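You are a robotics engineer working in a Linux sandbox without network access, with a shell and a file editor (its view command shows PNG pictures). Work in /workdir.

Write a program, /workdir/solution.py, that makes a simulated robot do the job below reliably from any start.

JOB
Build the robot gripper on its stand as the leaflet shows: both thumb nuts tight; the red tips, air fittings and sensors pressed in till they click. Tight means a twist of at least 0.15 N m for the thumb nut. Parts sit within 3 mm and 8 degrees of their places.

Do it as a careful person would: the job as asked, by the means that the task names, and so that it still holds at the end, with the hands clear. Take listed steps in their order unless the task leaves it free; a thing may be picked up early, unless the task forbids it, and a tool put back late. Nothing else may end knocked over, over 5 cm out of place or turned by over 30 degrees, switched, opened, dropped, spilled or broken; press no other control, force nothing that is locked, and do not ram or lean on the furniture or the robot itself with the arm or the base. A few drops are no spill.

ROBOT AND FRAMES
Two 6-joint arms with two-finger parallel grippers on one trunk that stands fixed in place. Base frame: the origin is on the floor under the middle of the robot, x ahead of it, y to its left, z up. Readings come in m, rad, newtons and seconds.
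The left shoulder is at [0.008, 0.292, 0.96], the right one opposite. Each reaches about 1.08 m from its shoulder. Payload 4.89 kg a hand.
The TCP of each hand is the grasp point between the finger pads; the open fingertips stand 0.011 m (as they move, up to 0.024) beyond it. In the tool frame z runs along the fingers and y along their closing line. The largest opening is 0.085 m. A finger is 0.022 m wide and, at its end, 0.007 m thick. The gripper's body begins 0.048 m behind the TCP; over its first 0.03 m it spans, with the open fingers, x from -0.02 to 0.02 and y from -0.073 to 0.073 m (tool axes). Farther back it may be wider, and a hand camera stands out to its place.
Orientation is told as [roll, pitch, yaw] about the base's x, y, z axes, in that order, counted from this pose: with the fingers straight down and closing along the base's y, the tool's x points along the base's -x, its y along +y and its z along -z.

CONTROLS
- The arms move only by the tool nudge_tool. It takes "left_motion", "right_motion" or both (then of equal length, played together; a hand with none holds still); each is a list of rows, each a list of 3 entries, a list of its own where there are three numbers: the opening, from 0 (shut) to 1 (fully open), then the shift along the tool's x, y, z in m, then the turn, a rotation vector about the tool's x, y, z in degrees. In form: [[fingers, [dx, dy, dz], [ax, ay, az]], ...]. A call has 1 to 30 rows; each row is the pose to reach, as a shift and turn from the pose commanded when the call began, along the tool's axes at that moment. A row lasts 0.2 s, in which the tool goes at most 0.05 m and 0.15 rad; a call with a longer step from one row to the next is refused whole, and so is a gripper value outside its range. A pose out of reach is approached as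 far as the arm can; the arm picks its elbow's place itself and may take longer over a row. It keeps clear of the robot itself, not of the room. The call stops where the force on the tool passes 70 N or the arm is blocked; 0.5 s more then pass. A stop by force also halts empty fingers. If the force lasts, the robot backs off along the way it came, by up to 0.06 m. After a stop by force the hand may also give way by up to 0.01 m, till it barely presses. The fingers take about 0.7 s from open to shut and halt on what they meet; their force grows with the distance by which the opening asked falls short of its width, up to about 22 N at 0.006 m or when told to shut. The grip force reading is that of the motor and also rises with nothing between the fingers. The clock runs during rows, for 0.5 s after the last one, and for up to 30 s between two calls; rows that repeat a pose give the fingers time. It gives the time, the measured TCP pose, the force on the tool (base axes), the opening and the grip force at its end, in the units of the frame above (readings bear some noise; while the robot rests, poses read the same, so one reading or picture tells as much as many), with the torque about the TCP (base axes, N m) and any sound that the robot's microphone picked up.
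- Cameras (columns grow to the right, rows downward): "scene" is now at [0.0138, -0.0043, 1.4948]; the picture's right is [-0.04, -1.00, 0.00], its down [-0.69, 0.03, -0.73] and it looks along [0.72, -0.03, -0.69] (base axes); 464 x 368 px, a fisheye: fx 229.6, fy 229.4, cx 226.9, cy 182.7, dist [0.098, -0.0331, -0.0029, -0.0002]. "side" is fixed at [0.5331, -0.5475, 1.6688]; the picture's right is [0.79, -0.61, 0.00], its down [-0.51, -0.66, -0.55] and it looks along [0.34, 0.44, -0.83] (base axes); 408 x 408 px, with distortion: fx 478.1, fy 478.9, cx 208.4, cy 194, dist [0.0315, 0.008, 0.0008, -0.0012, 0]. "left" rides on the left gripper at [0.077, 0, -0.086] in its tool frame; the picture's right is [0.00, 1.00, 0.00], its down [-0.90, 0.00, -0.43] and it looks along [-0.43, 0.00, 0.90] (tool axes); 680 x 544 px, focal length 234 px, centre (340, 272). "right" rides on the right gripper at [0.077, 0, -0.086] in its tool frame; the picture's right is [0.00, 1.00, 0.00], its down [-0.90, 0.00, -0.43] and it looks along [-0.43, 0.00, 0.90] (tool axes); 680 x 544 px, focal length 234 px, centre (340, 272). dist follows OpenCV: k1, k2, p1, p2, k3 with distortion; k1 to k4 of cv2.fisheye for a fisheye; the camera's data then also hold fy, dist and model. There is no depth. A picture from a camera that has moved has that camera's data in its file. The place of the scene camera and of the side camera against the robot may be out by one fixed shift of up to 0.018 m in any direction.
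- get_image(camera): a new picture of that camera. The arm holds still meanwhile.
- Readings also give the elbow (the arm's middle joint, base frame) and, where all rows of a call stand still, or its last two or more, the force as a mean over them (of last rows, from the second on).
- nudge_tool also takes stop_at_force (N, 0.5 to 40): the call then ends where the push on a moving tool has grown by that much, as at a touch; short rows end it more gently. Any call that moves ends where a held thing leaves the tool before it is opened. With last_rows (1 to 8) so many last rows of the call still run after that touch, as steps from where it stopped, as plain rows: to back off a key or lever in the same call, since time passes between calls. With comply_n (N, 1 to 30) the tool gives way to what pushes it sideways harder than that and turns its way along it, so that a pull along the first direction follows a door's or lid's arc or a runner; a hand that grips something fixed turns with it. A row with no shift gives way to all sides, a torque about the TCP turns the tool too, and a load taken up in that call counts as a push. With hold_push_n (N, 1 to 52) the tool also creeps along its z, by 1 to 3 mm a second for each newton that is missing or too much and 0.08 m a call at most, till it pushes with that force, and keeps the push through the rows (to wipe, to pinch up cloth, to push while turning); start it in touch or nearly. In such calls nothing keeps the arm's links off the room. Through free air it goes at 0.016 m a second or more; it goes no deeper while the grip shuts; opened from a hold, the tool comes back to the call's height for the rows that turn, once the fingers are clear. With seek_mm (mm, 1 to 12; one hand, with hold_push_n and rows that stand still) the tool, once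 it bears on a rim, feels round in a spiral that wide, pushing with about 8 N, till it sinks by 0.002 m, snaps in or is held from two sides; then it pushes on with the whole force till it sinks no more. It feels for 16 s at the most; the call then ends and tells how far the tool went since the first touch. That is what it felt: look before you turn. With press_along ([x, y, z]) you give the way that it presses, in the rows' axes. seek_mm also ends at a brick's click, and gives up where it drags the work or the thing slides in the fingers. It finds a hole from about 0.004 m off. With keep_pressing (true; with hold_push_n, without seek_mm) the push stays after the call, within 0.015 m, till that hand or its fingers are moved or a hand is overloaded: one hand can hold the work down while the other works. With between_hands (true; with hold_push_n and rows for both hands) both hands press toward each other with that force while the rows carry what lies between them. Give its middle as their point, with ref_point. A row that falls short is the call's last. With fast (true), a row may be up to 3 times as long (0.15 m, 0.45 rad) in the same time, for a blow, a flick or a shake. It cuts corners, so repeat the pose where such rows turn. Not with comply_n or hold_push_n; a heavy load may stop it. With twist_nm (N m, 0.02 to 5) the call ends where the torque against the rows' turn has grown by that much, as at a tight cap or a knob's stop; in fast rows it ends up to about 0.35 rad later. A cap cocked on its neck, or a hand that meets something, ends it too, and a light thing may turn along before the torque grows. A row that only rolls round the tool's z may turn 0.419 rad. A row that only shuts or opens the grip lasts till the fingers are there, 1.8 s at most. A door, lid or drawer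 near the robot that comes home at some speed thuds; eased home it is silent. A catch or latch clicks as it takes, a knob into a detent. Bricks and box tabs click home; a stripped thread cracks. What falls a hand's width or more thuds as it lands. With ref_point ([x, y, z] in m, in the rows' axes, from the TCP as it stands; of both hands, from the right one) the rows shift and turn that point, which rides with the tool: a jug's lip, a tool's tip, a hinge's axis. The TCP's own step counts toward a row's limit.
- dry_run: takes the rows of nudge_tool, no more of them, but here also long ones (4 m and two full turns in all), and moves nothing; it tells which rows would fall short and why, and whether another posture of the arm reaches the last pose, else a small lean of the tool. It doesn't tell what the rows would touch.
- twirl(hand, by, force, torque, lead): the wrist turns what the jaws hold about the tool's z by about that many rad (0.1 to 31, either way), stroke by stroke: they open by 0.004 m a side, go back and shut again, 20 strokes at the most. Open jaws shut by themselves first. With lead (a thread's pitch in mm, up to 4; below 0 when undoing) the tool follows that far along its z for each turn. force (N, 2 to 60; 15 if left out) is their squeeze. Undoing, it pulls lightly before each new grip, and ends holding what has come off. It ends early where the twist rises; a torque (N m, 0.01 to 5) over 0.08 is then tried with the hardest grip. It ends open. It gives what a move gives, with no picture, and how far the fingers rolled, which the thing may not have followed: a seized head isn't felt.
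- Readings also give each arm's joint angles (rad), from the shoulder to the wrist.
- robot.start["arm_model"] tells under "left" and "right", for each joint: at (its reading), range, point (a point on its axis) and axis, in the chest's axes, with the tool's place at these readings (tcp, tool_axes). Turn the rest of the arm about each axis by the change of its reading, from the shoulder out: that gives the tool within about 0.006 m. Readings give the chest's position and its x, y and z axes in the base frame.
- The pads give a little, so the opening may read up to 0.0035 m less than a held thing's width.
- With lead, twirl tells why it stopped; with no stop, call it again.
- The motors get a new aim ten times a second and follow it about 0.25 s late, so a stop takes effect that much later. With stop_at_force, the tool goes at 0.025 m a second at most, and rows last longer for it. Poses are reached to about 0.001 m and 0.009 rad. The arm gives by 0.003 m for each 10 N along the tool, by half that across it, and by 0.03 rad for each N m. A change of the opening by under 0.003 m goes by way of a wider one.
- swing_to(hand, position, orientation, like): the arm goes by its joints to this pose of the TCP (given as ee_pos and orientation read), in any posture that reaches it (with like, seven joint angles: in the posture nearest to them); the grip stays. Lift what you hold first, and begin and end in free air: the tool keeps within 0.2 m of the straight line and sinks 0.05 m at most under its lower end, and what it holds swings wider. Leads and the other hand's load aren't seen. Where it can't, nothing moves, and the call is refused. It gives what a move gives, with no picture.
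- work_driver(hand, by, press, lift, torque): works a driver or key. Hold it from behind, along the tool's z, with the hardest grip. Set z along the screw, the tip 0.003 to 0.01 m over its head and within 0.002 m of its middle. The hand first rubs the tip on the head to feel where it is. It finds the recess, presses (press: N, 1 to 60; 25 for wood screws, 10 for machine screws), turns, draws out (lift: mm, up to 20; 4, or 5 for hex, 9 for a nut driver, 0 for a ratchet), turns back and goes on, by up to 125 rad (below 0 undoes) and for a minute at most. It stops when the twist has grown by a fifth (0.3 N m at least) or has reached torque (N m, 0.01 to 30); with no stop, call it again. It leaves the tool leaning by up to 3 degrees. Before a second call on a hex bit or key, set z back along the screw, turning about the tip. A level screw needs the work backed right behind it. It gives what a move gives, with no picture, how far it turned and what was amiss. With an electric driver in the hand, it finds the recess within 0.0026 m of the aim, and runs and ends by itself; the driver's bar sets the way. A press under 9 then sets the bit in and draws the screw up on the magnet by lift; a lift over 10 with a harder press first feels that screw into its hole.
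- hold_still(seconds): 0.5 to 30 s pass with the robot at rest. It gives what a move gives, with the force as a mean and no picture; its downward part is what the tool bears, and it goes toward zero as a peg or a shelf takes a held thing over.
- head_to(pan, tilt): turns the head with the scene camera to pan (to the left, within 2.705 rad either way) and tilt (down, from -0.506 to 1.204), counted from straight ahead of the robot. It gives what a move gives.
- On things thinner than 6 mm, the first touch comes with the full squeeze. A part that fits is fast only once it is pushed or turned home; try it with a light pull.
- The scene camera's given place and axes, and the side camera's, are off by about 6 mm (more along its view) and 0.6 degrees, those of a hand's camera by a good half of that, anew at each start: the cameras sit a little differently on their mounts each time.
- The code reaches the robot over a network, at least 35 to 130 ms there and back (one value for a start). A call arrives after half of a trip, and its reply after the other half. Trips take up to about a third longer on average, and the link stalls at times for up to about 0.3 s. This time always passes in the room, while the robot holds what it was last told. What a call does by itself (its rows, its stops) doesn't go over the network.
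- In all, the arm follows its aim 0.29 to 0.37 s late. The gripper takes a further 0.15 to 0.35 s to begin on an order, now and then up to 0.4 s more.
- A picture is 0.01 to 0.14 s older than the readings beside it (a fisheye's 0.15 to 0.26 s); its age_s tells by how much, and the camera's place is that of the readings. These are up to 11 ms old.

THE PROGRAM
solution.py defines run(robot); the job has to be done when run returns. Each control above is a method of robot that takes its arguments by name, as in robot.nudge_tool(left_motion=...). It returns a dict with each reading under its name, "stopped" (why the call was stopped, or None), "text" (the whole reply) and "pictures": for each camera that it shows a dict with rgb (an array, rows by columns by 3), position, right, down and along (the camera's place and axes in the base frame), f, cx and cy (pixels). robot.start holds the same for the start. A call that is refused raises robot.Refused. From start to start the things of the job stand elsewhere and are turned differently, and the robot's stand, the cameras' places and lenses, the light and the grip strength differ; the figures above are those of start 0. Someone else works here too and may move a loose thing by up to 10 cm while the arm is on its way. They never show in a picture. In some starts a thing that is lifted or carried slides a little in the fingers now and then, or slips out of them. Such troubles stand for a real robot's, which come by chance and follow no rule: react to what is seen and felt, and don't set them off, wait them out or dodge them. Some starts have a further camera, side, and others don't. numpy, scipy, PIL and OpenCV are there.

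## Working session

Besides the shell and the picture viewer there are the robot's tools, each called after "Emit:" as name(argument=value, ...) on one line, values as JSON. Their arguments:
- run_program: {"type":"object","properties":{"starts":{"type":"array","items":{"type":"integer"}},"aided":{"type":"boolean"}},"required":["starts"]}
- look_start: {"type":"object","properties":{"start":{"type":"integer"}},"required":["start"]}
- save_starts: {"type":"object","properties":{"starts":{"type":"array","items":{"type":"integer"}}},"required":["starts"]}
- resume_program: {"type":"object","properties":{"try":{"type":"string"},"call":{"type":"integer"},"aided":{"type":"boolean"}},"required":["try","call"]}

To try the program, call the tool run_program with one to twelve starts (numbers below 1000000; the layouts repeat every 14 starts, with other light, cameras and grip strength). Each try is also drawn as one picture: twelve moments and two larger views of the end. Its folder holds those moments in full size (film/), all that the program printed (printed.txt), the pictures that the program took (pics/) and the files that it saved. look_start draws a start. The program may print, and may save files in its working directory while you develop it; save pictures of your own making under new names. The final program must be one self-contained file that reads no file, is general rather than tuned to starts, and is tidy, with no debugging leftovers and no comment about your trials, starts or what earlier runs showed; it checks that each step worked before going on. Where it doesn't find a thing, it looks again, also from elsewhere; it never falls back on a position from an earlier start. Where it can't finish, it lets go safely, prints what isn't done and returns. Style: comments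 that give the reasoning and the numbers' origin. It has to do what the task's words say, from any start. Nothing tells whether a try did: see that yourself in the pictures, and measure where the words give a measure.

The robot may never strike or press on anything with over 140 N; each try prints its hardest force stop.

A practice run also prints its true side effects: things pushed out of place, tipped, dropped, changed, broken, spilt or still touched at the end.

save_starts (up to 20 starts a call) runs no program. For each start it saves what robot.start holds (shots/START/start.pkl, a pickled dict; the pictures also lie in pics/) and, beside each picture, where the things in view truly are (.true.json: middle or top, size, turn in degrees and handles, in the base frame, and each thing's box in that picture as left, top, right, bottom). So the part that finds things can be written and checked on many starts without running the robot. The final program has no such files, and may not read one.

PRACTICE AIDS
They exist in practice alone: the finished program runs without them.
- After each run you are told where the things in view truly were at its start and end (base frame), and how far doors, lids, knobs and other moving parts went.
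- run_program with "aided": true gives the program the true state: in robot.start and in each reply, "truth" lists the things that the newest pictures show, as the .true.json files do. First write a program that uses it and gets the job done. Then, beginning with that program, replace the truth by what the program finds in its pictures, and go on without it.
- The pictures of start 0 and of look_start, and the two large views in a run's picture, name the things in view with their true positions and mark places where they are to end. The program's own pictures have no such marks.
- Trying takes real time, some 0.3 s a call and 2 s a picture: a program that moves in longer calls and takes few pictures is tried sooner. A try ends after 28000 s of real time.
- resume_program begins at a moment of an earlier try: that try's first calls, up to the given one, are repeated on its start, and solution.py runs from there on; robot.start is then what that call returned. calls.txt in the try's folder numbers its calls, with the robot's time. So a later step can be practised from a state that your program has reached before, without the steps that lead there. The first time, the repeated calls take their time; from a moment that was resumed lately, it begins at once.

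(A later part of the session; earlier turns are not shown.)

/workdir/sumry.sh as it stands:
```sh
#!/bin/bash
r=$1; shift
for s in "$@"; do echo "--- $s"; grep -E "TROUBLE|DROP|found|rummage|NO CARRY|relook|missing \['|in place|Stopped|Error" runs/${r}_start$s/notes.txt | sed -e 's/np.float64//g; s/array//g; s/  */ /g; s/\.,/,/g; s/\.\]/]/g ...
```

Emit:
run_program(starts=[41,42,43,44,45,46,47,48,49,54], aided=true)

```text
start 41: the program ran to its end; ended at 472 s after 186 calls; force stops 0; side effects: none; picture: runs/023_start41/film.png
truly, at the start (base frame, m): adapter plate middle [0.798, 0.264, 0.747], turned -24.0 degrees; gripper housing middle [0.923, 0.245, 0.758], turned -88.0 degrees; pinion middle [1.096, 0.277, 0.75], turned -22.0 degrees; cover plate middle [0.733, 0.121, 0.756], turned -90.0 degrees; short dowel middle [0.78, 0.014, 0.754], turned -149.0 degrees; toothed rack middle [0.816, 0.37, 0.757], turned 156.0 degrees; spacer collar middle [0.857, -0.096, 0.744], turned -136.0 degrees; gripper finger middle [0.845, -0.167, 0.77], turned -160.0 degrees; short dowel middle [0.906, -0.086, 0.754], turned -172.0 degrees; toothed rack middle [1.034, 0.3, 0.757], turned -172.0 degrees; spacer collar middle [1.04, -0.308, 0.744], turned 10.0 degrees; gripper finger middle [0.644, -0.139, 0.77], turned -176.0 degrees; thumb nut middle [0.677, 0.076, 0.749], turned -77.0 degrees; finger tip middle [0.662, -0.043, 0.751], turned 67.0 degrees; air fitting middle [0.903, 0.101, 0.759], turned -30.0 degrees; jaw sensor middle [1.032, -0.353, 0.764], turned -124.0 degrees
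truly, at the end (base frame, m): adapter plate middle [0.855, 0.01, 0.777], turned -90.0 degrees; gripper housing middle [0.855, 0.009, 0.802], turned -90.0 degrees; pinion middle [1.148, 0.269, 0.75], turned -14.0 degrees; cover plate middle [0.733, 0.121, 0.756], turned -90.0 degrees; short dowel middle [0.855, -0.012, 0.768], turned -74.0 degrees; toothed rack middle [0.816, 0.37, 0.757], turned 156.0 degrees; spacer collar middle [0.857, -0.096, 0.744], turned -136.0 degrees; gripper finger middle [0.845, -0.167, 0.77], turned -160.0 degrees; short dowel middle [0.855, 0.032, 0.768], turned -142.0 degrees; toothed rack middle [1.034, 0.3, 0.757], turned -172.0 degrees; spacer collar middle [1.04, -0.308, 0.744], turned 10.0 degrees; gripper finger middle [0.644, -0.139, 0.77], turned -176.0 degrees; thumb nut middle [0.677, 0.076, 0.749], turned -77.0 degrees; finger tip middle [0.662, -0.043, 0.751], turned 67.0 degrees; air fitting middle [0.903, 0.101, 0.759], turned -30.0 degrees; jaw sensor middle [1.032, -0.353, 0.764], turned -124.0 degrees
UNDONE ['pinion'] calls 186

start 42: the program ran to its end; ended at 1564 s after 634 calls; force stops 0; side effects: none; picture: runs/023_start42/film.png
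truly, at the start (base frame, m): adapter plate middle [0.82, 0.253, 0.747], turned -74.0 degrees; gripper housing middle [0.921, 0.159, 0.758], turned -96.0 degrees; pinion middle [0.676, -0.001, 0.75], turned -23.0 degrees; cover plate middle [0.741, 0.11, 0.756], turned -117.0 degrees; short dowel middle [0.832, -0.317, 0.754], turned -128.0 degrees; toothed rack middle [0.663, 0.224, 0.757], turned 18.0 degrees; spacer collar middle [0.628, 0.126, 0.744], turned -130.0 degrees; gripper finger middle [1.032, -0.334, 0.77], turned -23.0 degrees; short dowel middle [0.802, -0.294, 0.754], turned -35.0 degrees; toothed rack middle [1.046, 0.228, 0.757], turned 116.0 degrees; spacer collar middle [0.693, -0.153, 0.744], turned -48.0 degrees; gripper finger middle [1.076, -0.396, 0.77], turned -78.0 degrees; thumb nut middle [0.695, -0.267, 0.749], turned 68.0 degrees; finger tip middle [0.768, -0.403, 0.751], turned 134.0 degrees; air fitting middle [0.754, -0.158, 0.759], turned 172.0 degrees; jaw sensor middle [0.861, -0.411, 0.764], turned -87.0 degrees
truly, at the end (base frame, m): adapter plate middle [0.855, -0.04, 0.777], turned -90.0 degrees; gripper housing middle [0.855, -0.04, 0.802], turned -90.0 degrees; pinion middle [0.855, -0.04, 0.812], turned -39.0 degrees; cover plate middle [0.855, -0.041, 0.818], turned 90.0 degrees; short dowel middle [0.855, -0.018, 0.768], turned -38.0 degrees; toothed rack middle [0.84, -0.041, 0.819], turned 90.0 degrees; spacer collar middle [0.855, 0.007, 0.826], turned -101.0 degrees; gripper finger middle [0.863, -0.06, 0.853], turned -90.0 degrees; short dowel middle [0.855, -0.062, 0.768], turned 54.0 degrees; toothed rack middle [0.871, -0.041, 0.819], turned -90.0 degrees; spacer collar middle [0.854, -0.087, 0.826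], turned -40.0 degrees; gripper finger middle [0.848, -0.021, 0.853], turned 90.0 degrees; thumb nut middle [0.855, 0.007, 0.84], turned 73.0 degrees; finger tip middle [0.858, -0.021, 0.877], turned 90.0 degrees; air fitting middle [0.841, -0.115, 0.807], turned -128.0 degrees; jaw sensor middle [0.841, 0.035, 0.808], turned -131.0 degrees
UNDONE [] calls 634

start 43: the program ran to its end; ended at 1541 s after 608 calls; force stops 0; side effects: none; picture: runs/023_start43/film.png
truly, at the start (base frame, m): adapter plate middle [0.663, 0.104, 0.747], turned -103.0 degrees; gripper housing middle [0.866, 0.324, 0.758], turned -89.0 degrees; pinion middle [1.102, 0.39, 0.75], turned 127.0 degrees; cover plate middle [0.685, 0.25, 0.756], turned -103.0 degrees; short dowel middle [0.725, -0.153, 0.754], turned -160.0 degrees; toothed rack middle [0.747, 0.403, 0.757], turned -178.0 degrees; spacer collar middle [0.975, -0.176, 0.744], turned -108.0 degrees; gripper finger middle [0.68, 0.001, 0.77], turned 37.0 degrees; short dowel middle [0.816, 0.018, 0.754], turned 94.0 degrees; toothed rack middle [0.913, 0.449, 0.757], turned -17.0 degrees; spacer collar middle [0.736, -0.195, 0.744], turned -50.0 degrees; gripper finger middle [1.014, -0.24, 0.77], turned 101.0 degrees; thumb nut middle [0.921, 0.098, 0.749], turned -66.0 degrees; finger tip middle [0.777, 0.221, 0.751], turned -43.0 degrees; air fitting middle [0.804, -0.1, 0.759], turned 86.0 degrees; jaw sensor middle [0.801, -0.053, 0.764], turned 103.0 degrees
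truly, at the end (base frame, m): adapter plate middle [0.856, 0.11, 0.777], turned -90.0 degrees; gripper housing middle [0.854, 0.11, 0.802], turned 90.0 degrees; cover plate middle [0.855, 0.11, 0.818], turned 90.0 degrees; short dowel middle [0.855, 0.132, 0.768], turned 140.0 degrees; toothed rack middle [0.87, 0.11, 0.819], turned -90.0 degrees; spacer collar middle [0.855, 0.063, 0.826], turned -17.0 degrees; gripper finger middle [0.862, 0.091, 0.853], turned -90.0 degrees; short dowel middle [0.855, 0.088, 0.768], turned 5.0 degrees; toothed rack middle [0.839, 0.111, 0.819], turned 90.0 degrees; spacer collar middle [0.855, 0.157, 0.826], turned -8.0 degrees; gripper finger middle [0.847, 0.13, 0.853], turned 90.0 degrees; thumb nut middle [0.855, 0.063, 0.84], turned -96.0 degrees; finger tip middle [0.852, 0.091, 0.877], turned -90.0 degrees; air fitting middle [0.84, 0.035, 0.807], turned -155.0 degrees; jaw sensor middle [0.868, 0.035, 0.808], turned 74.0 degrees; thumb nut middle [0.855, 0.157, 0.84], turned -37.0 degrees
UNDONE [] calls 608

start 44: the program ran to its end; ended at 1843 s after 721 calls; force stops 0; side effects: none; picture: runs/023_start44/film.png
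truly, at the start (base frame, m): adapter plate middle [0.809, 0.224, 0.747], turned -91.0 degrees; gripper housing middle [0.924, 0.26, 0.758], turned -88.0 degrees; pinion middle [0.972, 0.432, 0.75], turned 171.0 degrees; cover plate middle [0.735, 0.19, 0.756], turned -90.0 degrees; short dowel middle [0.714, -0.289, 0.754], turned 82.0 degrees; toothed rack middle [0.641, 0.264, 0.757], turned -14.0 degrees; spacer collar middle [0.657, 0.186, 0.744], turned 65.0 degrees; gripper finger middle [0.779, 0.004, 0.77], turned -122.0 degrees; short dowel middle [0.846, -0.161, 0.754], turned 124.0 degrees; toothed rack middle [1.036, 0.362, 0.757], turned -45.0 degrees; spacer collar middle [0.709, -0.197, 0.744], turned -85.0 degrees; gripper finger middle [0.835, -0.094, 0.77], turned 98.0 degrees; thumb nut middle [0.689, -0.1, 0.749], turned 3.0 degrees; finger tip middle [0.776, -0.15, 0.751], turned -101.0 degrees; air fitting middle [0.954, -0.125, 0.759], turned -178.0 degrees; jaw sensor middle [0.924, 0.042, 0.764], turned 111.0 degrees
truly, at the end (base frame, m): adapter plate middle [0.855, 0.06, 0.777], turned -90.0 degrees; gripper housing middle [0.855, 0.06, 0.802], turned -90.0 degrees; pinion middle [0.855, 0.06, 0.812], turned 170.0 degrees; cover plate middle [0.856, 0.06, 0.818], turned -90.0 degrees; short dowel middle [0.855, 0.082, 0.768], turned 127.0 degrees; toothed rack middle [0.87, 0.061, 0.819], turned -90.0 degrees; spacer collar middle [0.855, 0.107, 0.826], turned 92.0 degrees; gripper finger middle [0.862, 0.041, 0.853], turned -89.0 degrees; short dowel middle [0.855, 0.038, 0.768], turned 155.0 degrees; toothed rack middle [0.84, 0.059, 0.819], turned 90.0 degrees; spacer collar middle [0.855, 0.014, 0.826], turned -28.0 degrees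; gripper finger middle [0.847, 0.079, 0.853], turned 90.0 degrees; thumb nut middle [0.855, 0.013, 0.84], turned -4.0 degrees; finger tip middle [0.852, 0.041, 0.877], turned -89.0 degrees; air fitting middle [0.84, -0.014, 0.807], turned -119.0 degrees; jaw sensor middle [0.868, -0.015, 0.808], turned 20.0 degrees
UNDONE [] calls 721

start 45: the program ran to its end; ended at 1442 s after 586 calls; force stops 0; side effects: none; picture: runs/023_start45/film.png
truly, at the start (base frame, m): adapter plate middle [1.04, 0.487, 0.747], turned 63.0 degrees; gripper housing middle [0.903, 0.392, 0.758], turned -103.0 degrees; pinion middle [0.917, 0.524, 0.75], turned 79.0 degrees; cover plate middle [0.763, 0.327, 0.756], turned -61.0 degrees; short dowel middle [0.671, 0.017, 0.754], turned 103.0 degrees; toothed rack middle [0.677, 0.362, 0.757], turned 98.0 degrees; spacer collar middle [1.064, -0.103, 0.744], turned 9.0 degrees; gripper finger middle [0.684, 0.133, 0.77], turned -154.0 degrees; short dowel middle [0.94, 0.068, 0.754], turned -34.0 degrees; toothed rack middle [0.828, 0.534, 0.757], turned 7.0 degrees; spacer collar middle [0.73, -0.163, 0.744], turned -157.0 degrees; gripper finger middle [0.746, 0.184, 0.77], turned -127.0 degrees; thumb nut middle [0.748, 0.064, 0.749], turned 55.0 degrees; finger tip middle [0.797, -0.155, 0.751], turned 168.0 degrees; air fitting middle [0.859, -0.145, 0.759], turned 140.0 degrees; jaw sensor middle [0.881, -0.021, 0.764], turned -59.0 degrees
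truly, at the end (base frame, m): adapter plate middle [0.855, 0.16, 0.777], turned 90.0 degrees; gripper housing middle [0.855, 0.16, 0.802], turned 91.0 degrees; pinion middle [0.855, 0.16, 0.812], turned 51.0 degrees; cover plate middle [0.855, 0.16, 0.818], turned -90.0 degrees; short dowel middle [0.855, 0.182, 0.768], turned 43.0 degrees; toothed rack middle [0.87, 0.162, 0.819], turned -89.0 degrees; spacer collar middle [0.854, 0.113, 0.826], turned -41.0 degrees; gripper finger middle [0.848, 0.18, 0.853], turned 91.0 degrees; short dowel middle [0.855, 0.138, 0.768], turned -139.0 degrees; toothed rack middle [0.84, 0.161, 0.819], turned 91.0 degrees; spacer collar middle [0.855, 0.208, 0.826], turned -97.0 degrees; gripper finger middle [0.863, 0.142, 0.853], turned -89.0 degrees; thumb nut middle [0.855, 0.113, 0.84], turned 39.0 degrees; finger tip middle [0.858, 0.181, 0.877], turned 91.0 degrees; air fitting middle [0.842, 0.085, 0.807], turned -175.0 degrees; jaw sensor middle [0.87, 0.085, 0.808], turned -90.0 degrees
UNDONE [] calls 586

start 46: the program ran to its end; ended at 1527 s after 578 calls; force stops 0; side effects: none; picture: runs/023_start46/film.png
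truly, at the start (base frame, m): adapter plate middle [0.841, 0.18, 0.747], turned 79.0 degrees; gripper housing middle [0.928, 0.311, 0.758], turned -169.0 degrees; pinion middle [0.798, 0.28, 0.75], turned -36.0 degrees; cover plate middle [0.732, 0.145, 0.756], turned -85.0 degrees; short dowel middle [0.738, -0.379, 0.754], turned -110.0 degrees; toothed rack middle [0.711, 0.243, 0.757], turned -173.0 degrees; spacer collar middle [0.7, 0.021, 0.744], turned 118.0 degrees; gripper finger middle [0.932, -0.038, 0.77], turned -42.0 degrees; short dowel middle [1.001, -0.233, 0.754], turned -6.0 degrees; toothed rack middle [0.744, 0.35, 0.757], turned -93.0 degrees; spacer collar middle [1.003, -0.276, 0.744], turned -161.0 degrees; gripper finger middle [0.721, -0.116, 0.77], turned -175.0 degrees; thumb nut middle [0.695, -0.193, 0.749], turned -3.0 degrees; finger tip middle [0.781, -0.001, 0.751], turned -17.0 degrees; air fitting middle [0.743, -0.297, 0.759], turned 28.0 degrees; jaw sensor middle [0.847, -0.157, 0.764], turned 158.0 degrees
truly, at the end (base frame, m): adapter plate middle [0.855, 0.01, 0.777], turned -90.0 degrees; gripper housing middle [0.855, 0.01, 0.802], turned 90.0 degrees; pinion middle [0.856, 0.011, 0.812], turned -43.0 degrees; cover plate middle [0.855, 0.011, 0.818], turned -90.0 degrees; short dowel middle [0.855, 0.032, 0.768], turned -50.0 degrees; toothed rack middle [0.871, 0.009, 0.819], turned -90.0 degrees; spacer collar middle [0.855, -0.036, 0.826], turned 102.0 degrees; gripper finger middle [0.863, -0.01, 0.853], turned -90.0 degrees; short dowel middle [0.855, -0.012, 0.768], turned -36.0 degrees; toothed rack middle [0.84, 0.01, 0.819], turned 90.0 degrees; spacer collar middle [0.855, 0.057, 0.826], turned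 -131.0 degrees; gripper finger middle [0.847, 0.03, 0.853], turned 90.0 degrees; thumb nut middle [0.855, -0.037, 0.84], turned -26.0 degrees; finger tip middle [0.853, -0.01, 0.877], turned 90.0 degrees; air fitting middle [0.869, 0.086, 0.807], turned -18.0 degrees; jaw sensor middle [0.87, -0.064, 0.808], turned 83.0 degrees
UNDONE [] calls 578

start 47: the program ran to its end; ended at 1764 s after 712 calls; force stops 0; side effects: none; picture: runs/023_start47/film.png
truly, at the start (base frame, m): adapter plate middle [0.841, 0.261, 0.747], turned -93.0 degrees; gripper housing middle [0.924, 0.259, 0.758], turned -89.0 degrees; pinion middle [1.082, 0.297, 0.75], turned -50.0 degrees; cover plate middle [0.687, 0.199, 0.756], turned -114.0 degrees; short dowel middle [0.717, -0.105, 0.754], turned 10.0 degrees; toothed rack middle [0.833, 0.352, 0.757], turned -16.0 degrees; spacer collar middle [1.094, -0.225, 0.744], turned 162.0 degrees; gripper finger middle [0.762, -0.154, 0.77], turned -45.0 degrees; short dowel middle [0.75, -0.026, 0.754], turned -107.0 degrees; toothed rack middle [0.753, 0.392, 0.757], turned 173.0 degrees; spacer collar middle [0.711, 0.051, 0.744], turned 138.0 degrees; gripper finger middle [0.85, -0.115, 0.77], turned -112.0 degrees; thumb nut middle [0.682, -0.089, 0.749], turned 71.0 degrees; finger tip middle [0.69, -0.204, 0.751], turned 166.0 degrees; air fitting middle [0.813, -0.208, 0.759], turned 136.0 degrees; jaw sensor middle [0.701, -0.139, 0.764], turned 119.0 degrees
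truly, at the end (base frame, m): adapter plate middle [0.855, 0.059, 0.777], turned 90.0 degrees; gripper housing middle [0.855, 0.06, 0.802], turned -90.0 degrees; cover plate middle [0.856, 0.06, 0.818], turned 90.0 degrees; short dowel middle [0.855, 0.082, 0.768], turned -96.0 degrees; toothed rack middle [0.871, 0.059, 0.819], turned -90.0 degrees; spacer collar middle [0.856, 0.107, 0.826], turned 10.0 degrees; gripper finger middle [0.848, 0.079, 0.853], turned 90.0 degrees; short dowel middle [0.855, 0.038, 0.768], turned -167.0 degrees; toothed rack middle [0.84, 0.06, 0.819], turned 90.0 degrees; spacer collar middle [0.855, 0.013, 0.826], turned -176.0 degrees; gripper finger middle [0.863, 0.041, 0.853], turned -90.0 degrees; thumb nut middle [0.855, 0.013, 0.84], turned 61.0 degrees; finger tip middle [0.858, 0.079, 0.877], turned 90.0 degrees; air fitting middle [0.841, -0.015, 0.807], turned -149.0 degrees; jaw sensor middle [0.841, 0.135, 0.808], turned 89.0 degrees; thumb nut middle [0.855, 0.107, 0.84], turned 62.0 degrees
UNDONE [] calls 712

start 48: the program ran to its end; ended at 1407 s after 563 calls; force stops 0; side effects: none; picture: runs/023_start48/film.png
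truly, at the start (base frame, m): adapter plate middle [0.728, 0.326, 0.747], turned -44.0 degrees; gripper housing middle [0.921, 0.264, 0.758], turned -98.0 degrees; pinion middle [0.718, -0.096, 0.75], turned -93.0 degrees; cover plate middle [0.736, 0.152, 0.756], turned -97.0 degrees; short dowel middle [0.821, 0.106, 0.754], turned 120.0 degrees; toothed rack middle [0.833, 0.241, 0.757], turned -59.0 degrees; spacer collar middle [0.731, 0.039, 0.744], turned 14.0 degrees; gripper finger middle [0.854, -0.111, 0.77], turned -55.0 degrees; short dowel middle [0.869, -0.3, 0.754], turned 145.0 degrees; toothed rack middle [1.071, 0.324, 0.757], turned 49.0 degrees; spacer collar middle [0.778, -0.148, 0.744], turned -96.0 degrees; gripper finger middle [0.781, -0.192, 0.77], turned 132.0 degrees; thumb nut middle [0.783, 0.057, 0.749], turned 158.0 degrees; finger tip middle [0.864, -0.172, 0.751], turned -119.0 degrees; air fitting middle [0.735, -0.027, 0.759], turned -105.0 degrees; jaw sensor middle [0.751, -0.292, 0.764], turned 153.0 degrees
truly, at the end (base frame, m): adapter plate middle [0.855, 0.009, 0.777], turned -90.0 degrees; gripper housing middle [0.855, 0.01, 0.802], turned 90.0 degrees; pinion middle [0.855, 0.01, 0.812], turned -83.0 degrees; cover plate middle [0.854, 0.01, 0.818], turned -90.0 degrees; short dowel middle [0.855, -0.012, 0.768], turned 60.0 degrees; toothed rack middle [0.87, 0.009, 0.819], turned -91.0 degrees; spacer collar middle [0.856, 0.057, 0.826], turned 58.0 degrees; gripper finger middle [0.862, -0.01, 0.853], turned -91.0 degrees; short dowel middle [0.855, 0.032, 0.768], turned -170.0 degrees; toothed rack middle [0.84, 0.01, 0.819], turned 90.0 degrees; spacer collar middle [0.855, -0.036, 0.826], turned -38.0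 degrees; gripper finger middle [0.847, 0.029, 0.853], turned 90.0 degrees; thumb nut middle [0.855, -0.037, 0.84], turned 124.0 degrees; finger tip middle [0.852, -0.01, 0.877], turned -91.0 degrees; air fitting middle [0.841, -0.065, 0.807], turned -45.0 degrees; jaw sensor middle [0.841, 0.085, 0.808], turned 138.0 degrees
UNDONE [] calls 563

start 49: the program ran to its end; ended at 2113 s after 841 calls; force stops 0; side effects: gr nut1 is still touched; picture: runs/023_start49/film.png
truly, at the start (base frame, m): adapter plate middle [0.801, 0.272, 0.747], turned -120.0 degrees; gripper housing middle [0.919, 0.258, 0.758], turned -132.0 degrees; pinion middle [0.661, 0.377, 0.75], turned -15.0 degrees; cover plate middle [0.687, 0.304, 0.756], turned -136.0 degrees; short dowel middle [0.519, -0.013, 0.754], turned 54.0 degrees; toothed rack middle [0.747, 0.41, 0.757], turned 41.0 degrees; spacer collar middle [0.468, 0.088, 0.744], turned -16.0 degrees; gripper finger middle [0.578, -0.193, 0.77], turned -59.0 degrees; short dowel middle [0.589, -0.267, 0.754], turned -48.0 degrees; toothed rack middle [1.014, 0.235, 0.757], turned -161.0 degrees; spacer collar middle [0.814, 0.14, 0.744], turned -177.0 degrees; gripper finger middle [0.593, 0.259, 0.77], turned 23.0 degrees; thumb nut middle [0.539, 0.087, 0.749], turned -116.0 degrees; finger tip middle [0.457, -0.13, 0.751], turned 103.0 degrees; air fitting middle [0.623, 0.047, 0.759], turned -120.0 degrees; jaw sensor middle [0.486, -0.053, 0.764], turned -126.0 degrees
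truly, at the end (base frame, m): adapter plate middle [0.718, 0.145, 0.777], turned -135.0 degrees; gripper housing middle [0.718, 0.145, 0.802], turned -135.0 degrees; pinion middle [0.718, 0.145, 0.812], turned -41.0 degrees; cover plate middle [0.718, 0.145, 0.818], turned -135.0 degrees; short dowel middle [0.702, 0.129, 0.768], turned 69.0 degrees; toothed rack middle [0.729, 0.134, 0.819], turned -135.0 degrees; spacer collar middle [0.751, 0.178, 0.826], turned 0.0 degrees; gripper finger middle [0.578, -0.193, 0.77], turned -59.0 degrees; short dowel middle [0.733, 0.161, 0.768], turned -3.0 degrees; toothed rack middle [0.707, 0.156, 0.819], turned 45.0 degrees; spacer collar middle [0.685, 0.112, 0.826], turned 26.0 degrees; gripper finger middle [0.593, 0.259, 0.77], turned 23.0 degrees; thumb nut middle [0.539, 0.087, 0.749], turned -116.0 degrees; finger tip middle [0.457, -0.13, 0.751], turned 103.0 degrees; air fitting middle [0.623, 0.047, 0.759], turned -120.0 degrees; jaw sensor middle [0.486, -0.053, 0.764], turned -126.0 degrees
EXC read(self.robot.nudge_tool(**{self.side + "_motion": rows}, **options))
              ~~~~~~~~~~~~~~~~~~~~~^^^^^^^^^^^^^^^^^^^^^^^^^^^^^^^^^^^^^^^^^^^^
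  File "solution.py", line 2287, in g
    if time.time() - T0 > CAP: raise TimeUp()
                               ^^^^^^^^^^^^^^
<run_path>.TimeUp

start 54: the program ran to its end; ended at 2089 s after 742 calls; force stops 0; side effects: none; picture: runs/023_start54/film.png
truly, at the start (base frame, m): adapter plate middle [0.847, 0.206, 0.747], turned -96.0 degrees; gripper housing middle [0.785, 0.32, 0.758], turned -1.0 degrees; pinion middle [0.94, 0.433, 0.75], turned 109.0 degrees; cover plate middle [0.696, 0.117, 0.756], turned -105.0 degrees; short dowel middle [0.871, -0.173, 0.754], turned -60.0 degrees; toothed rack middle [0.743, 0.417, 0.757], turned 11.0 degrees; spacer collar middle [1.023, -0.295, 0.744], turned -44.0 degrees; gripper finger middle [0.828, -0.166, 0.77], turned -18.0 degrees; short dowel middle [0.858, -0.038, 0.754], turned 72.0 degrees; toothed rack middle [0.872, 0.43, 0.757], turned -137.0 degrees; spacer collar middle [0.792, 0.005, 0.744], turned 44.0 degrees; gripper finger middle [0.942, 0.109, 0.77], turned -157.0 degrees; thumb nut middle [0.678, -0.195, 0.749], turned 110.0 degrees; finger tip middle [0.635, -0.146, 0.751], turned -62.0 degrees; air fitting middle [0.67, -0.074, 0.759], turned -151.0 degrees; jaw sensor middle [0.641, -0.255, 0.764], turned 133.0 degrees
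truly, at the end (base frame, m): adapter plate middle [0.856, 0.06, 0.777], turned -90.0 degrees; gripper housing middle [0.855, 0.06, 0.802], turned -90.0 degrees; pinion middle [0.855, 0.06, 0.812], turned 79.0 degrees; cover plate middle [0.855, 0.06, 0.818], turned 90.0 degrees; short dowel middle [0.855, 0.082, 0.768], turned -30.0 degrees; toothed rack middle [0.84, 0.06, 0.819], turned 90.0 degrees; spacer collar middle [0.855, 0.107, 0.826], turned -21.0 degrees; gripper finger middle [0.828, -0.166, 0.77], turned -18.0 degrees; short dowel middle [0.855, 0.038, 0.768], turned 69.0 degrees; toothed rack middle [0.871, 0.061, 0.819], turned -90.0 degrees; spacer collar middle [0.856, 0.013, 0.826], turned 40.0 degrees; gripper finger middle [0.942, 0.109, 0.77], turned -157.0 degrees; thumb nut middle [0.855, 0.107, 0.84], turned 88.0 degrees; finger tip middle [0.635, -0.146, 0.751], turned -62.0 degrees; air fitting middle [0.67, -0.074, 0.759], turned -151.0 degrees; jaw sensor middle [0.641, -0.255, 0.764], turned 133.0 degrees
EXC read(self.robot.nudge_tool(**{self.side + "_motion": rows}, **options))
              ~~~~~~~~~~~~~~~~~~~~~^^^^^^^^^^^^^^^^^^^^^^^^^^^^^^^^^^^^^^^^^^^^
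  File "solution.py", line 2287, in g
    if time.time() - T0 > CAP: raise TimeUp()
                               ^^^^^^^^^^^^^^
<run_path>.TimeUp
```

```bash
cd /workdir; ./sumry.sh 023 41 42 43 44 45 46 47 48 49 54 2>&1 | cut -c1-200 | head -120
```

```text
--- 41
[137] TROUBLE the fingers didn't get the pinion [1087.5 281.7 775.9]
[147] found [('pinion', ([1149, 269, 748]), ([0, 0, 1]), (0.53))]
[147] NO CARRY [(([1149.24, 269.09, 747.99]), ([0, 0, 1]))]
[157] NO CARRY [(([1149.22, 268.85, 747.99]), ([0, 0, 1]))]
[166] NO CARRY [(([1148.95, 269.05, 747.99]), ([0, 0, 1]))]
[176] NO CARRY [(([1148.87, 268.96, 747.99]), ([0, 0, 1]))]
Stopped: the pinion lies where neither hand can take it
--- 42
[225] TROUBLE the cover plate doesn't sit in its place [856.3 -38.6 874.7]
[239] found [('cover plate', ([881, 124, 744]), ([0, 0, 1]), (0.79))]
--- 43
[114] TROUBLE the housing slipped out of the fingers [863.5 289.2 814.1]
[127] found [('housing', ([866, 305, 753]), ([0, 0, 1]), (0.76))]
[201] TROUBLE the rack slipped out of the fingers [908.4 356.1 809.6]
[210] found [('rack', ([906, 408, 751]), ([0, 0, 1]), (0.74))]
[256] TROUBLE the collar slipped out of the fingers [931.1 -88.7 804.2]
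[266] found [('collar', ([ 986, -168, 744]), ([0, 0, 1]), (0.79))]
[515] TROUBLE the air fitting slipped out of the fingers [ 855.1 -100.3 837.7]
[525] found [('air fitting', ([ 821, -190, 746]), ([0.97, 0.26, 0.01]), (0.59))]
[549] relook [('air fitting', ([ 816, -229, 759]), ([0, 0, 1]), 0.76)]
--- 44
[490] TROUBLE the red tip would not go into its place [852.8 42.2 922. ]
[506] relook [('red tip', ([ 775, -151, 750]), ([0, 0, 1]), 0.62)]
[584] TROUBLE the air fitting slipped out of the fingers [922. 131.6 913. ]
[598] found [('air fitting', ([964, 244, 746]), ([0.97, 0.26, 0.01]), (0.55))]
[625] relook [('air fitting', ([838, 245, 746]), ([0.97, 0.26, 0.01]), 0.56)]
[651] relook [('air fitting', ([840, 245, 759]), ([0, 0, 1]), 0.73)]
--- 45
[84] rummage 1.48 0.79 [940.04 67.61 754.79] [-0.01 0.01 1. ]
--- 46
[96] TROUBLE the adapter plate is no longer where it was [838.8 182.8 815.5]
[109] found [('adapter plate', ([899, 174, 747]), ([0, 0, 1]), (0.77))]
--- 47
[147] TROUBLE the pinion slipped out of the fingers [1061.6 304.4 867.2]
[157] found [('pinion', ([1074, 345, 749]), ([ 0.9 , 0.24, -0.36]), (0.53))]
[181] relook [('pinion', ([839, 284, 748]), ([0, 0, 1]), 0.72)]
[189] TROUBLE the fingers didn't get the pinion [838.8 284. 777.2]
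[198] found [('pinion', ([777, 288, 748]), ([0, 0, 1]), (0.7))]
[206] TROUBLE the pinion slipped out of the fingers [756.3 183.4 805.9]
[221] found [('pinion', ([735, 115, 748]), ([0, 0, 1]), (0.71))]
[417] TROUBLE the thumb nut slipped out of the fingers [ 672.9 -272.3 801.2]
[428] found [('thumb nut', ([ 716, -264, 750]), ([0.97, 0.26, 0. ]), (0.74))]
[456] relook [('thumb nut', ([719, 42, 749]), ([0, 0, 1]), 0.85)]
[615] TROUBLE the air fitting slipped out of the fingers [741.1 157.1 826.6]
[628] found [('air fitting', ([598, 80, 746]), ([0.97, 0.26, 0.01]), (0.58))]
[657] relook [('air fitting', ([677, 62, 759]), ([0, 0, 1]), 0.77)]
--- 48
[286] TROUBLE the fingers didn't get the thumb nut [783.1 56.4 772.4]
[300] found [('thumb nut', ([696, 18, 749]), ([0, 0, 1]), (0.85))]
--- 49
[100] TROUBLE the adapter plate slipped out of the fingers [801.1 271.8 888.7]
[114] found [('adapter plate', ([802, 271, 747]), ([0, 0, 1]), (0.78))]
[216] TROUBLE the rack slipped out of the fingers [764.6 208. 907.8]
[230] found [('rack', ([842, 277, 751]), ([0, 0, 1]), (0.61))]
[240] TROUBLE the rack slipped out of the fingers [848.3 292.7 808.9]
[255] found [('rack', ([843, 278, 751]), ([0, 0, 1]), (0.59))]
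[263] TROUBLE the rack slipped out of the fingers [849.1 292.7 816.8]
[276] found [('rack', ([844, 278, 751]), ([0, 0, 1]), (0.59))]
[433] TROUBLE the thumb nut didn't get tight [684.1 111.4 903.4]
[447] in place? 0.71 [ 0.3 -0.1 0.1 0.1 0.1 -0. ]
[545] in place? 0.73 [ 0.1 -0.1 -0. -0.1 0.2 0. ]
[644] in place? 0.69 [ 0.3 0.1 0.3 -0.2 -0.5 -0. ]
[644] found [('thumb nut', ([684, 112, 840]), ([ 0.01, -0.01, 1. ]), (0.85))]
[652] TROUBLE the thumb nut is caught [684.1 111.9 866.1]
[665] rummage 1.29 0.71 [684.66 111.7 839.97] [-0. -0. 1]
[665] found [('thumb nut', ([685, 112, 840]), ([-0, -0, 1]), (0.71))]
[676] TROUBLE the thumb nut is caught [684. 111.3 865.2]
[690] rummage 1.29 0.7 [684.51 111.84 839.9 ] [-0.01 -0. 1. ]
[690] found [('thumb nut', ([685, 112, 840]), ([-0.01, -0. , 1. ]), (0.7))]
[699] TROUBLE the thumb nut is caught [684.5 111.7 868. ]
[713] rummage 1.29 0.7 [684.56 111.86 840.04] [0. 0.01 1. ]
[713] found [('thumb nut', ([685, 112, 840]), ([0. , 0.01, 1. ]), (0.7))]
[723] TROUBLE the thumb nut slipped out of the fingers [684.9 112. 872.7]
[736] rummage 1.25 0.72 [684.4 111.59 839.98] [ 0. -0.01 1. ]
[736] found [('thumb nut', ([684, 112, 840]), ([ 0. , -0.01, 1. ]), (0.72))]
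[746] TROUBLE the thumb nut is caught [684.1 112.8 864.9]
[760] rummage 1.44 0.66 [684.43 111.71 840.57] [-0.01 -0. 1. ]
[760] found [('thumb nut', ([684, 112, 841]), ([-0.01, -0. , 1. ]), (0.66))]
[769] TROUBLE the thumb nut is caught [684.8 111.9 862.2]
[783] rummage 1.36 0.66 [684.72 111.72 840.34] [ 0.01 -0.01 1. ]
[783] found [('thumb nut', ([685, 112, 840]), ([ 0.01, -0.01, 1. ]), (0.66))]
[793] TROUBLE the thumb nut slipped out of the fingers [684.2 112.4 885.2]
[808] rummage 1.3 0.71 [684.42 111.79 839.9 ] [-0.01 -0. 1. ]
[808] found [('thumb nut', ([684, 112, 840]), ([-0.01, -0. , 1. ]), (0.71))]
[817] TROUBLE the thumb nut slipped out of the fingers [683.5 112.1 872.7]
[831] rummage 1.32 0.72 [684.42 111.76 840.08] [-0. 0. 1]
[831] found [('thumb nut', ([684, 112, 840]), ([-0, 0, 1]), (0.72))]
Stopped: 
--- 54
[402] TROUBLE the thumb nut didn't get tight [854.8 107.2 904.1]
[416] in place? 0.78 [ 0.1 0. 0.5 0.5 -0.2 -0. ]
[513] in place? 0.79 [ 0.1 0.2 0.7 0.9 0.3 -0. ]
[610] in place? 0.8 [-0.1 0.2 0.4 0.6 0.4 -0. ]
[610] found [('thumb nut', ([855, 107, 840]), ([-0.01, 0.01, 1. ]), (0.85))]
[618] TROUBLE the thumb nut slipped out of the fingers [855.7 106.6 885.6]
[632] rummage 1.47 0.76 [854.93 107.01 840.46] [ 0. -0.01 1. ]
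[632] found [('thumb nut', ([855, 107, 840]), ([ 0. , -0.01, 1. ]), (0.76))]
[640] TROUBLE the thumb nut slipped out of the fingers [855.6 106.6 882.5]
[654] rummage 1.49 0.78 [855.04 106.93 840.57] [0.01 0.01 1. ]
[654] found [('thumb nut', ([855, 107, 841]), ([0.01, 0.01, 1. ]), (0.78))]
[662] TROUBLE the thumb nut is caught [854.6 106.8 859.7]
[675] rummage 1.48 0.75 [855.08 107.02 840.39] [-0. -0.01 1. ]
[675] found [('thumb nut', ([855, 107, 840]), ([-0. , -0.01, 1. ]), (0.75))]
[683] TROUBLE the thumb nut slipped out of the fingers [856.2 106.7 885. ]
[696] rummage 1.49 0.8 [854.92 107.06 840.47] [0.01 0.01 1. ]
[696] found [('thumb nut', ([855, 107, 840]), ([0.01, 0.01, 1. ]), (0.8))]
[704] TROUBLE the thumb nut slipped out of the fingers [854.7 105.6 884.2]
[719] rummage 1.43 0.73 [855.14 106.94 840.52] [-0.01 0. 1. ]
[719] found [('thumb nut', ([855, 107, 841]), ([-0.01, 0. , 1. ]), (0.73))]
[728] TROUBLE the thumb nut is caught [855.6 106.6 859.4]
[742] rummage 1.46 0.73 [854.87 106.9 840.47] [-0. -0. 1]
[742] found [('thumb nut', ([855, 107, 840]), ([-0, -0, 1]), (0.73))]
Stopped: 
```

```bash
cd /workdir && for s in 49 54 42; do echo == $s; grep "####" runs/023_start$s/notes.txt | awk '{printf "%s:%s/%s ", $4,$1,$8}'; echo; done; tail -25 runs/023_start41/notes.txt | cut -c1-200
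```

```text
== 49
0:[54]/85.88 1:[73]/90.61 2:[91]/94.79 3:[131]/104.88 4:[151]/106.71 5:[171]/109.18 6:[190]/114.36 7:[293]/155.14 8:[313]/157.16 9:[333]/160.71 10:[349]/162.84 
== 54
0:[53]/88.13 1:[74]/93.99 2:[93]/95.83 3:[110]/96.84 4:[127]/98.91 5:[145]/101.55 6:[163]/106.74 7:[181]/108.69 8:[198]/111.12 9:[214]/114.82 10:[232]/116.87 11:[320]/119.17 
== 42
0:[53]/138.48 1:[71]/141.73 2:[90]/144.45 3:[110]/146.35 4:[126]/148.91 5:[144]/151.06 6:[177]/169.13 7:[197]/172.24 8:[259]/186.26 9:[282]/188.51 10:[308]/191.17 11:[356]/193.27 12:[437]/195.61 13:[469]/210.03 14:[505]/224.32 15:[526]/229.53 16:[547]/232.92 17:[566]/235.5 18:[597]/244.87 19:[614]/252.48 
[128] == pinion left False 1.61 (0.0, -0.79, -7.5) 10.97
[130] hover 36 0.63 [ 0.62 -0.66  0.  ] 0.0
[136] shut 2.8 [1.1 0.1 1.3] [-0.3  0.  -0.1  0.   0.1 -0. ] [-0.3 -0.1 -0.2] 0.1
[137] TROUBLE the fingers didn't get the pinion [1087.5  281.7  775.9]
Trying again: the fingers didn't get the pinion
[137] recover state 1137 view 37
[147] found [('pinion', array([1149.,  269.,  748.]), array([0., 0., 1.]), np.float64(0.53))]
[147] recovered state 1147 view 41 cpu 170.0
[147] NO CARRY [(array([1149.24,  269.09,  747.99]), array([0., 0., 1.]))]
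[157] NO CARRY [(array([1149.22,  268.85,  747.99]), array([0., 0., 1.]))]
[166] NO CARRY [(array([1148.95,  269.05,  747.99]), array([0., 0., 1.]))]
[176] NO CARRY [(array([1148.87,  268.96,  747.99]), array([0., 0., 1.]))]
Stopped: the pinion lies where neither hand can take it
[185] Traceback (most recent call last):
  File "solution.py", line 2193, in run
    worker.mount(step)
    ~~~~~~~~~~~~^^^^^^
  File "solution.py", line 2260, in _logged_mount
    _mount(self, step)
    ~~~~~~^^^^^^^^^^^^
  File "solution.py", line 2162, in mount
    raise Trouble(f"the {name} lies where neither hand can take it")
<run_path>.Trouble: the pinion lies where neither hand can take it

Not mounted: pinion, rack, rack, cover plate, collar, collar, thumb nut, thumb nut, finger, finger, red tip, red tip, air fitting, air fitting, sensor, sensor
```

```bash
cd /workdir && grep "twist\|static\|twirl" runs/023_start49/notes.txt | head -14 | cut -c1-220; echo; grep "twist\|static\|twirl\|step 1[01]" runs/023_start54/notes.txt | head -40 | cut -c1-220; echo; grep -h "static" runs/023_start4[2-8]/notes.txt | awk '{printf "%s ", $0; if (NR%3==0) print ""}' | cut -c1-200 | head -40
```

```text
[368] twirl None [   0.4   -0.2   -0.8   -0.1    0.5 -149.7] 32.6 fingers rolled: 18.326 | strokes: 7
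[371] twirl None [   0.3   -0.3   -0.5   -1.1    0.1 -149.6] 32.0 fingers rolled: 18.326 | strokes: 7
[374] twirl the twist at the wrist rose to the torque asked for [ 0.  -0.   2.1  0.1  0.   8.6] 32.0 fingers rolled: 0.681 | strokes: 2
[378] twist stopped in row 15: the torque grew by the amount asked; the commanded pose is now the measured one [  0.4  -0.   -0.4   0.2  -0.2 -40.2] 20.9 [ 1.1 -0.3  0.6] [-0.01  0.   -0.03] 
[379] static [0.11 0.04 0.08] [-0.1 -0.3  1. ]
[380] static [0.1  0.02 0.15] [ 0.5  0.8 -1.2]
[381] static [ 0.05 -0.03  0.14] [ 0.2 -0.1 -0.4]
[384] twirl the twist at the wrist rose to the torque asked for [-0.5 -0.3  2.7  0.1 -0.2 -1. ] 32.0 fingers rolled: 0.017 | strokes: 2
[388] twist stopped in row 5: the torque grew by the amount asked; the commanded pose is now the measured one [  0.1   0.1  -0.1  -0.2  -0.  -11.1] 20.8 [-0.2  0.1  0. ] [-0.01 -0.01 -0.09] 
[389] static [-0.03 -0.01  0.09] [-0.6 -0.1 -0.6]
[390] static [ 0.02 -0.02  0.1 ] [ 0.   1.5 -0.3]
[391] static [0.08 0.07 0.13] [0.5 0.  0.5]
[394] twirl the twist at the wrist rose to the torque asked for [ 0.1 -0.1  2.4 -0.2  0.  -3.6] 32.2 fingers rolled: 0.017 | strokes: 2
[398] twist stopped in row 6: the torque grew by the amount asked; the commanded pose is now the measured one [  0.1  -0.4   0.6   0.1   0.1 -12.8] 21.1 [-0.1 -1.6 -0.4] [-0.01 -0.03 -0.06] 

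[232] #### step 10 t 470.1 cpu 116.87
[248] twirl None [   0.3   -0.2    0.3    7.    -1.8 -149.9] 32.2 fingers rolled: 18.326 | strokes: 7
[251] twirl None [   0.4   -0.1   -1.5    7.2   -2.4 -149.4] 32.2 fingers rolled: 18.326 | strokes: 7
[254] twirl the twist at the wrist rose to the torque asked for [-0.6  0.1  2.6 -0.2  0.1  4.7] 32.2 fingers rolled: 0.681 | strokes: 2
[258] twist stopped in row 8: the torque grew by the amount asked; the commanded pose is now the measured one [ -0.3   0.2   0.2   0.3   0.1 -20.6] 21.0 [ 0.3 -0.5  0.2] [-0.03  0.02  0.  ] 
[259] static [-0.05  0.03  0.16] [-1.2  0.4  0. ]
[260] static [-0.03 -0.03  0.1 ] [-0.6  0.3 -0.9]
[261] static [0.02 0.   0.06] [-0.7 -0.4 -0.2]
[264] twirl the twist at the wrist rose to the torque asked for [-0.1 -0.1  2.   0.2 -0.2 -1.3] 32.4 fingers rolled: 0.0 | strokes: 2
[268] twist stopped in row 9: the torque grew by the amount asked; the commanded pose is now the measured one [ -0.1   0.2  -0.2   0.   -0.2 -21.6] 21.0 [ 0.4 -0.8  0.3] [-0.03 -0.02 -0.06] 
[269] static [0.02 0.   0.08] [-0.1 -0.6  0.4]
[270] static [ 0.05 -0.01  0.13] [ 0.3 -0.1 -0.3]
[271] static [-0.04  0.02  0.16] [ 0.3 -0.2  0.1]
[274] twirl the twist at the wrist rose to the torque asked for [-0.3  0.   2.4  0.1 -0.2  0. ] 32.4 fingers rolled: 0.0 | strokes: 2
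[278] twist None [  0.4   1.6  -0.1  -0.1   0.1 -85.4] 20.7 [-1.1 -0.1 -0.1] [ 0.   -0.02  0.17] 
[279] static [ 0.02 -0.04  0.11] [-0.5  0.   0. ]
[280] static [-0.04  0.11  0.1 ] [ 0.9 -0.4  0. ]
[281] static [0.02 0.03 0.11] [-0.1 -0.2  0. ]
[284] twirl the twist at the wrist rose to the torque asked for [ 0.1 -0.1  2.6  0.1  0.   0.2] 32.4 fingers rolled: 0.0 | strokes: 2
[288] twist stopped in row 11: the torque grew by the amount asked; the commanded pose is now the measured one [ -0.2   0.5   0.    0.1   0.  -26.8] 20.7 [-0.2 -0.2  0.7] [0.03 0.   0.  ] 
[289] static [-0.05  0.02  0.18] [0.5 0.8 0.3]
[290] static [ 0.02 -0.03  0.14] [0.3 0.5 0.4]
[291] static [-0.09  0.04  0.09] [-0.2 -0.1  0.2]
[294] twirl the twist at the wrist rose to the torque asked for [-0.1 -0.1  1.8  0.1 -0.1  0.4] 32.4 fingers rolled: 0.0 | strokes: 2
[298] twist stopped in row 11: the torque grew by the amount asked; the commanded pose is now the measured one [  0.3   0.4   0.1   0.1   0.  -27.9] 20.4 [0.  0.2 0.7] [-0.03 -0.01 -0.02] 
[299] static [ 0.04 -0.08  0.12] [ 0.3 -0.1  0.1]
[300] static [-0.02  0.03  0.15] [0.1 0.2 0.5]
[301] static [ 0.02 -0.04  0.12] [-0.6 -0.2  0.8]
[304] twirl the twist at the wrist rose to the torque asked for [-0.5 -0.1  1.8  0.1 -0.1  0.6] 32.3 fingers rolled: 0.0 | strokes: 2
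[308] twist None [  0.6   1.4   0.1  -0.2  -0.1 -86. ] 20.7 [-0.4 -0.2  0.3] [-0.01 -0.02  0.12] 
[309] static [0.   0.04 0.15] [0.2 0.  0.7]
[310] static [ 0.   -0.01  0.24] [0.  0.2 0. ]
[320] #### step 11 t 829.9 cpu 119.17
[337] twirl None [  -0.3   -0.1   -0.7   -0.9   -0.2 -149.3] 32.0 fingers rolled: 18.326 | strokes: 7
[340] twirl None [  -0.4   -0.1   -0.3   -1.2   -0.3 -149.8] 32.0 fingers rolled: 18.326 | strokes: 7
[343] twirl the twist at the wrist rose to the torque asked for [ 0.2 -0.1  3.2  0.2 -0.3  5.6] 32.0 fingers rolled: 0.681 | strokes: 2
[347] twist None [  0.1   0.1  -0.2  -0.1   0.1 -85.7] 21.2 [-0.7 -0.4 -0.3] [ 0.04 -0.03  0.16] 
[348] static [ 0.01 -0.04  0.14] [-1.3 -0.1 -0.4]
[349] static [-0.02  0.03  0.1 ] [ 0.1 -0.8  0. ]
[350] static [-0.03 -0.01  0.06] [0.  0.5 0.3]

[336] static [0.04 0.03 0.11] [-1.1 -1.  -0.5] [337] static [-0.08 -0.1   0.14] [ 2.9  1.3 -0.6] [338] static [0.13 0.03 0.11] [-0.9  0.1  0. ] 
[346] static [ 0.01 -0.04  0.22] [ 0.8 -1.1 -0.6] [386] static [0.05 0.04 0.09] [1.3 0.3 0. ] [387] static [-0.07 -0.1   0.18] [0.2 0.7 0.2] 
[388] static [-0.06 -0.02  0.15] [-0.7 -0.1 -0.5] [396] static [0.08 0.1  0.18] [-0.6 -0.6  0.4] [397] static [ 0.04 -0.05  0.18] [ 0.5 -0.3  0.3] 
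[398] static [-0.04 -0.14  0.16] [ 3.4  0.8 -0.5] [406] static [0.1  0.05 0.14] [0.7 0.  0.1] [407] static [0.08 0.12 0.15] [-2.6 -0.7  0.2] 
[408] static [-0.11 -0.03  0.17] [-4.3 -0.3  0.4] [416] static [0.08 0.01 0.11] [1.3 0.7 0.5] [417] static [0.08 0.04 0.1 ] [ 0.1 -0.3 -0.3] 
[418] static [0.1  0.08 0.16] [-0.5  1.1  0.2] [426] static [0.07 0.02 0.18] [ 1.   0.1 -1.1] [427] static [-0.07 -0.07  0.23] [-0.5  0.2 -0.3] 
[331] static [ 0.13 -0.07  0.07] [-0.4 -1.5  0. ] [332] static [-0.01  0.02  0.13] [-0.8  0.9  0.7] [333] static [-0.04 -0.02  0.17] [-0.1 -0.1  0.2] 
[341] static [0.02 0.   0.12] [ 0.9  0.2 -0.6] [342] static [-0.03 -0.04  0.1 ] [-0.4 -0.3 -1. ] [343] static [-0.11  0.03  0.19] [-0.3 -0.9  0.3] 
[380] static [0.07 0.02 0.19] [-0.6  1.6  0.9] [381] static [-0.12  0.01  0.13] [-1.3  0.7  1.2] [382] static [-0.19  0.02  0.1 ] [-0.7  1.  -0.5] 
[390] static [ 0.04 -0.02  0.15] [ 0.3 -0.5 -0.9] [391] static [ 0.   -0.01  0.19] [0.2 1.  0.2] [392] static [-0.05 -0.02  0.18] [-0.1  0.8 -0.5] 
[289] static [ 0.06 -0.03  0.14] [-0.4 -1.2  0. ] [290] static [ 0.1  -0.04  0.07] [ 0.5 -0.6  0.5] [291] static [-0.12  0.06  0.12] [ 0.8  0.1 -0.2] 
[299] static [-0.05 -0.07  0.17] [ 0.2 -1.4  0.3] [300] static [-0.13  0.02  0.16] [-0.4  1.3  0.3] [301] static [-0.12  0.01  0.17] [-0.5 -0.6 -0.4] 
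[309] static [ 0.14 -0.05  0.12] [-0.2 -0.8  0.2] [310] static [ 0.   -0.04  0.16] [ 0.4 -0.6 -0.2] [311] static [-0.09 -0.01  0.17] [-0.7  0.2 -0.2] 
[319] static [-0.15  0.01  0.19] [ 0.2  0.7 -0.2] [320] static [-0.13 -0.02  0.21] [-0.7 -0.6  0.3] [321] static [-0.03 -0.01  0.16] [ 1.9  0.5 -0.1] 
[329] static [-0.14  0.    0.16] [0.4 1.  0.8] [330] static [-0.14  0.03  0.17] [-0.1  0.5 -0.3] [331] static [-0.03 -0.01  0.13] [1.4 0.6 0.6] 
[339] static [-0.05  0.01  0.18] [0.6 0.2 0.5] [340] static [-0.1   0.01  0.14] [ 0.4 -0.6 -0.3] [341] static [0.01 0.02 0.2 ] [1.  0.8 0.2] 
[379] static [ 0.12 -0.06  0.09] [ 0.  -0.7 -0.2] [380] static [ 0.1  -0.07  0.09] [ 0.4 -0.8  0.1] [381] static [ 0.1  -0.05  0.1 ] [0.2 0.6 0.2] 
[389] static [-0.05 -0.01  0.17] [-0.2 -0.2  0.1] [390] static [0.01 0.02 0.16] [0.2 2.  0.6] [391] static [ 0.12 -0.03  0.08] [ 0.3 -0.9 -0.1] 
[399] static [0.11 0.01 0.16] [ 0.7 -0.3  0.5] [400] static [-0.18 -0.03  0.13] [-0.3  0.2  0.1] [401] static [0.14 0.02 0.08] [0.  0.1 0.2] 
[409] static [-0.07  0.01  0.23] [ 0.7 -1.4 -0.4] [348] static [ 0.17 -0.09  0.06] [ 0.  -0.5 -2.7] [349] static [0.12 0.   0.14] [-0.4 -1.7 -3.3] 
[350] static [-0.04  0.03  0.21] [-0.7 -0.5 -4.2] [393] static [-0.14  0.01  0.13] [0.  1.3 0.4] [394] static [0.04 0.08 0.11] [-3.   0.2  0.6] 
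[395] static [ 0.11 -0.03  0.1 ] [ 1.  -3.3  1.5] [403] static [-0.02  0.07  0.22] [ 0.4  0.4 -0.6] [306] static [0.03 0.03 0.2 ] [ 0.6 -1.  -0.2] 
[307] static [0.14 0.1  0.08] [-0.8  0.   0.4] [308] static [-0.16 -0.05  0.11] [-0.8  0.5  0.7] [316] static [0.06 0.13 0.13] [-1.5 -3.1  0.7] 
[317] static [ 0.   -0.02  0.11] [ 2.  -1.1  2.1] [318] static [-0.05 -0.05  0.15] [ 1.2 -0.2  1.9] [326] static [0.07 0.03 0.28] [ 0.5  0.2 -0.3] 
[365] static [ 0.19 -0.05  0.11] [0.2 3.1 0.3] [366] static [0.11 0.01 0.15] [-3.9  2.6  0.1] [367] static [ 0.1  -0.05  0.17] [-3.3  1.1 -1.3] 
[375] static [-0.13  0.07  0.12] [-1.4  0.   0.2] [376] static [-0.01 -0.02  0.17] [ 0.3 -0.5 -0.5] [377] static [ 0.12 -0.05  0.13] [ 3.1 -1.   1. ] 
[385] static [-0.09  0.07  0.14] [-1.1  0.9  0. ] [386] static [ 0.11 -0.12  0.11] [ 3.4  0.5 -2. ] [387] static [-0.03  0.04  0.18] [ 0.8  2.2 -2.5] 
[370] static [-0.01 -0.04  0.17] [-1.  -0.2  0. ] [371] static [ 0.09 -0.05  0.17] [-0.8 -0.7  0.2] [372] static [-0.07  0.05  0.17] [0.6 0.9 0.3] 
[380] static [ 0.1  -0.03  0.17] [ 0.4 -1.1 -0.1] [381] static [ 0.09 -0.03  0.24] [ 0.4 -1.  -0.2] [482] static [-0.12  0.04  0.12] [ 0.  -0.4  0. ] 
[483] static [ 0.04 -0.02  0.17] [-0.1  0.7  0.3] [484] static [ 0.15 -0.05  0.12] [-0.5  1.2  0.8] [492] static [-0.14  0.06  0.24] [ 0.1 -0.9 -0.2] 
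[328] static [0.14 0.1  0.12] [0.2 0.7 0.3] [329] static [0.12 0.04 0.15] [-0.2 -1.1  0. ] [330] static [ 0.06 -0.03  0.07] [0.2 3.4 0.1] 
[338] static [-0.11 -0.07  0.22] [-0.2  0.1  0. ] [376] static [ 0.06 -0.07  0.14] [ 0.8 -5.  -0.3] [377] static [0.1  0.01 0.19] [ 0.2 -0.5  0.3] 
[378] static [-0.03  0.03  0.17] [0.2 0.5 0.6] [386] static [-0.08 -0.04  0.21] [ 0.4 -0.8 -0.4] [387] static [ 0.1  -0.08  0.19] [ 0.7 -1.7  0. ] 
[388] static [-0.15  0.    0.25] [ 0.2 -0.7 -0.4] 
```

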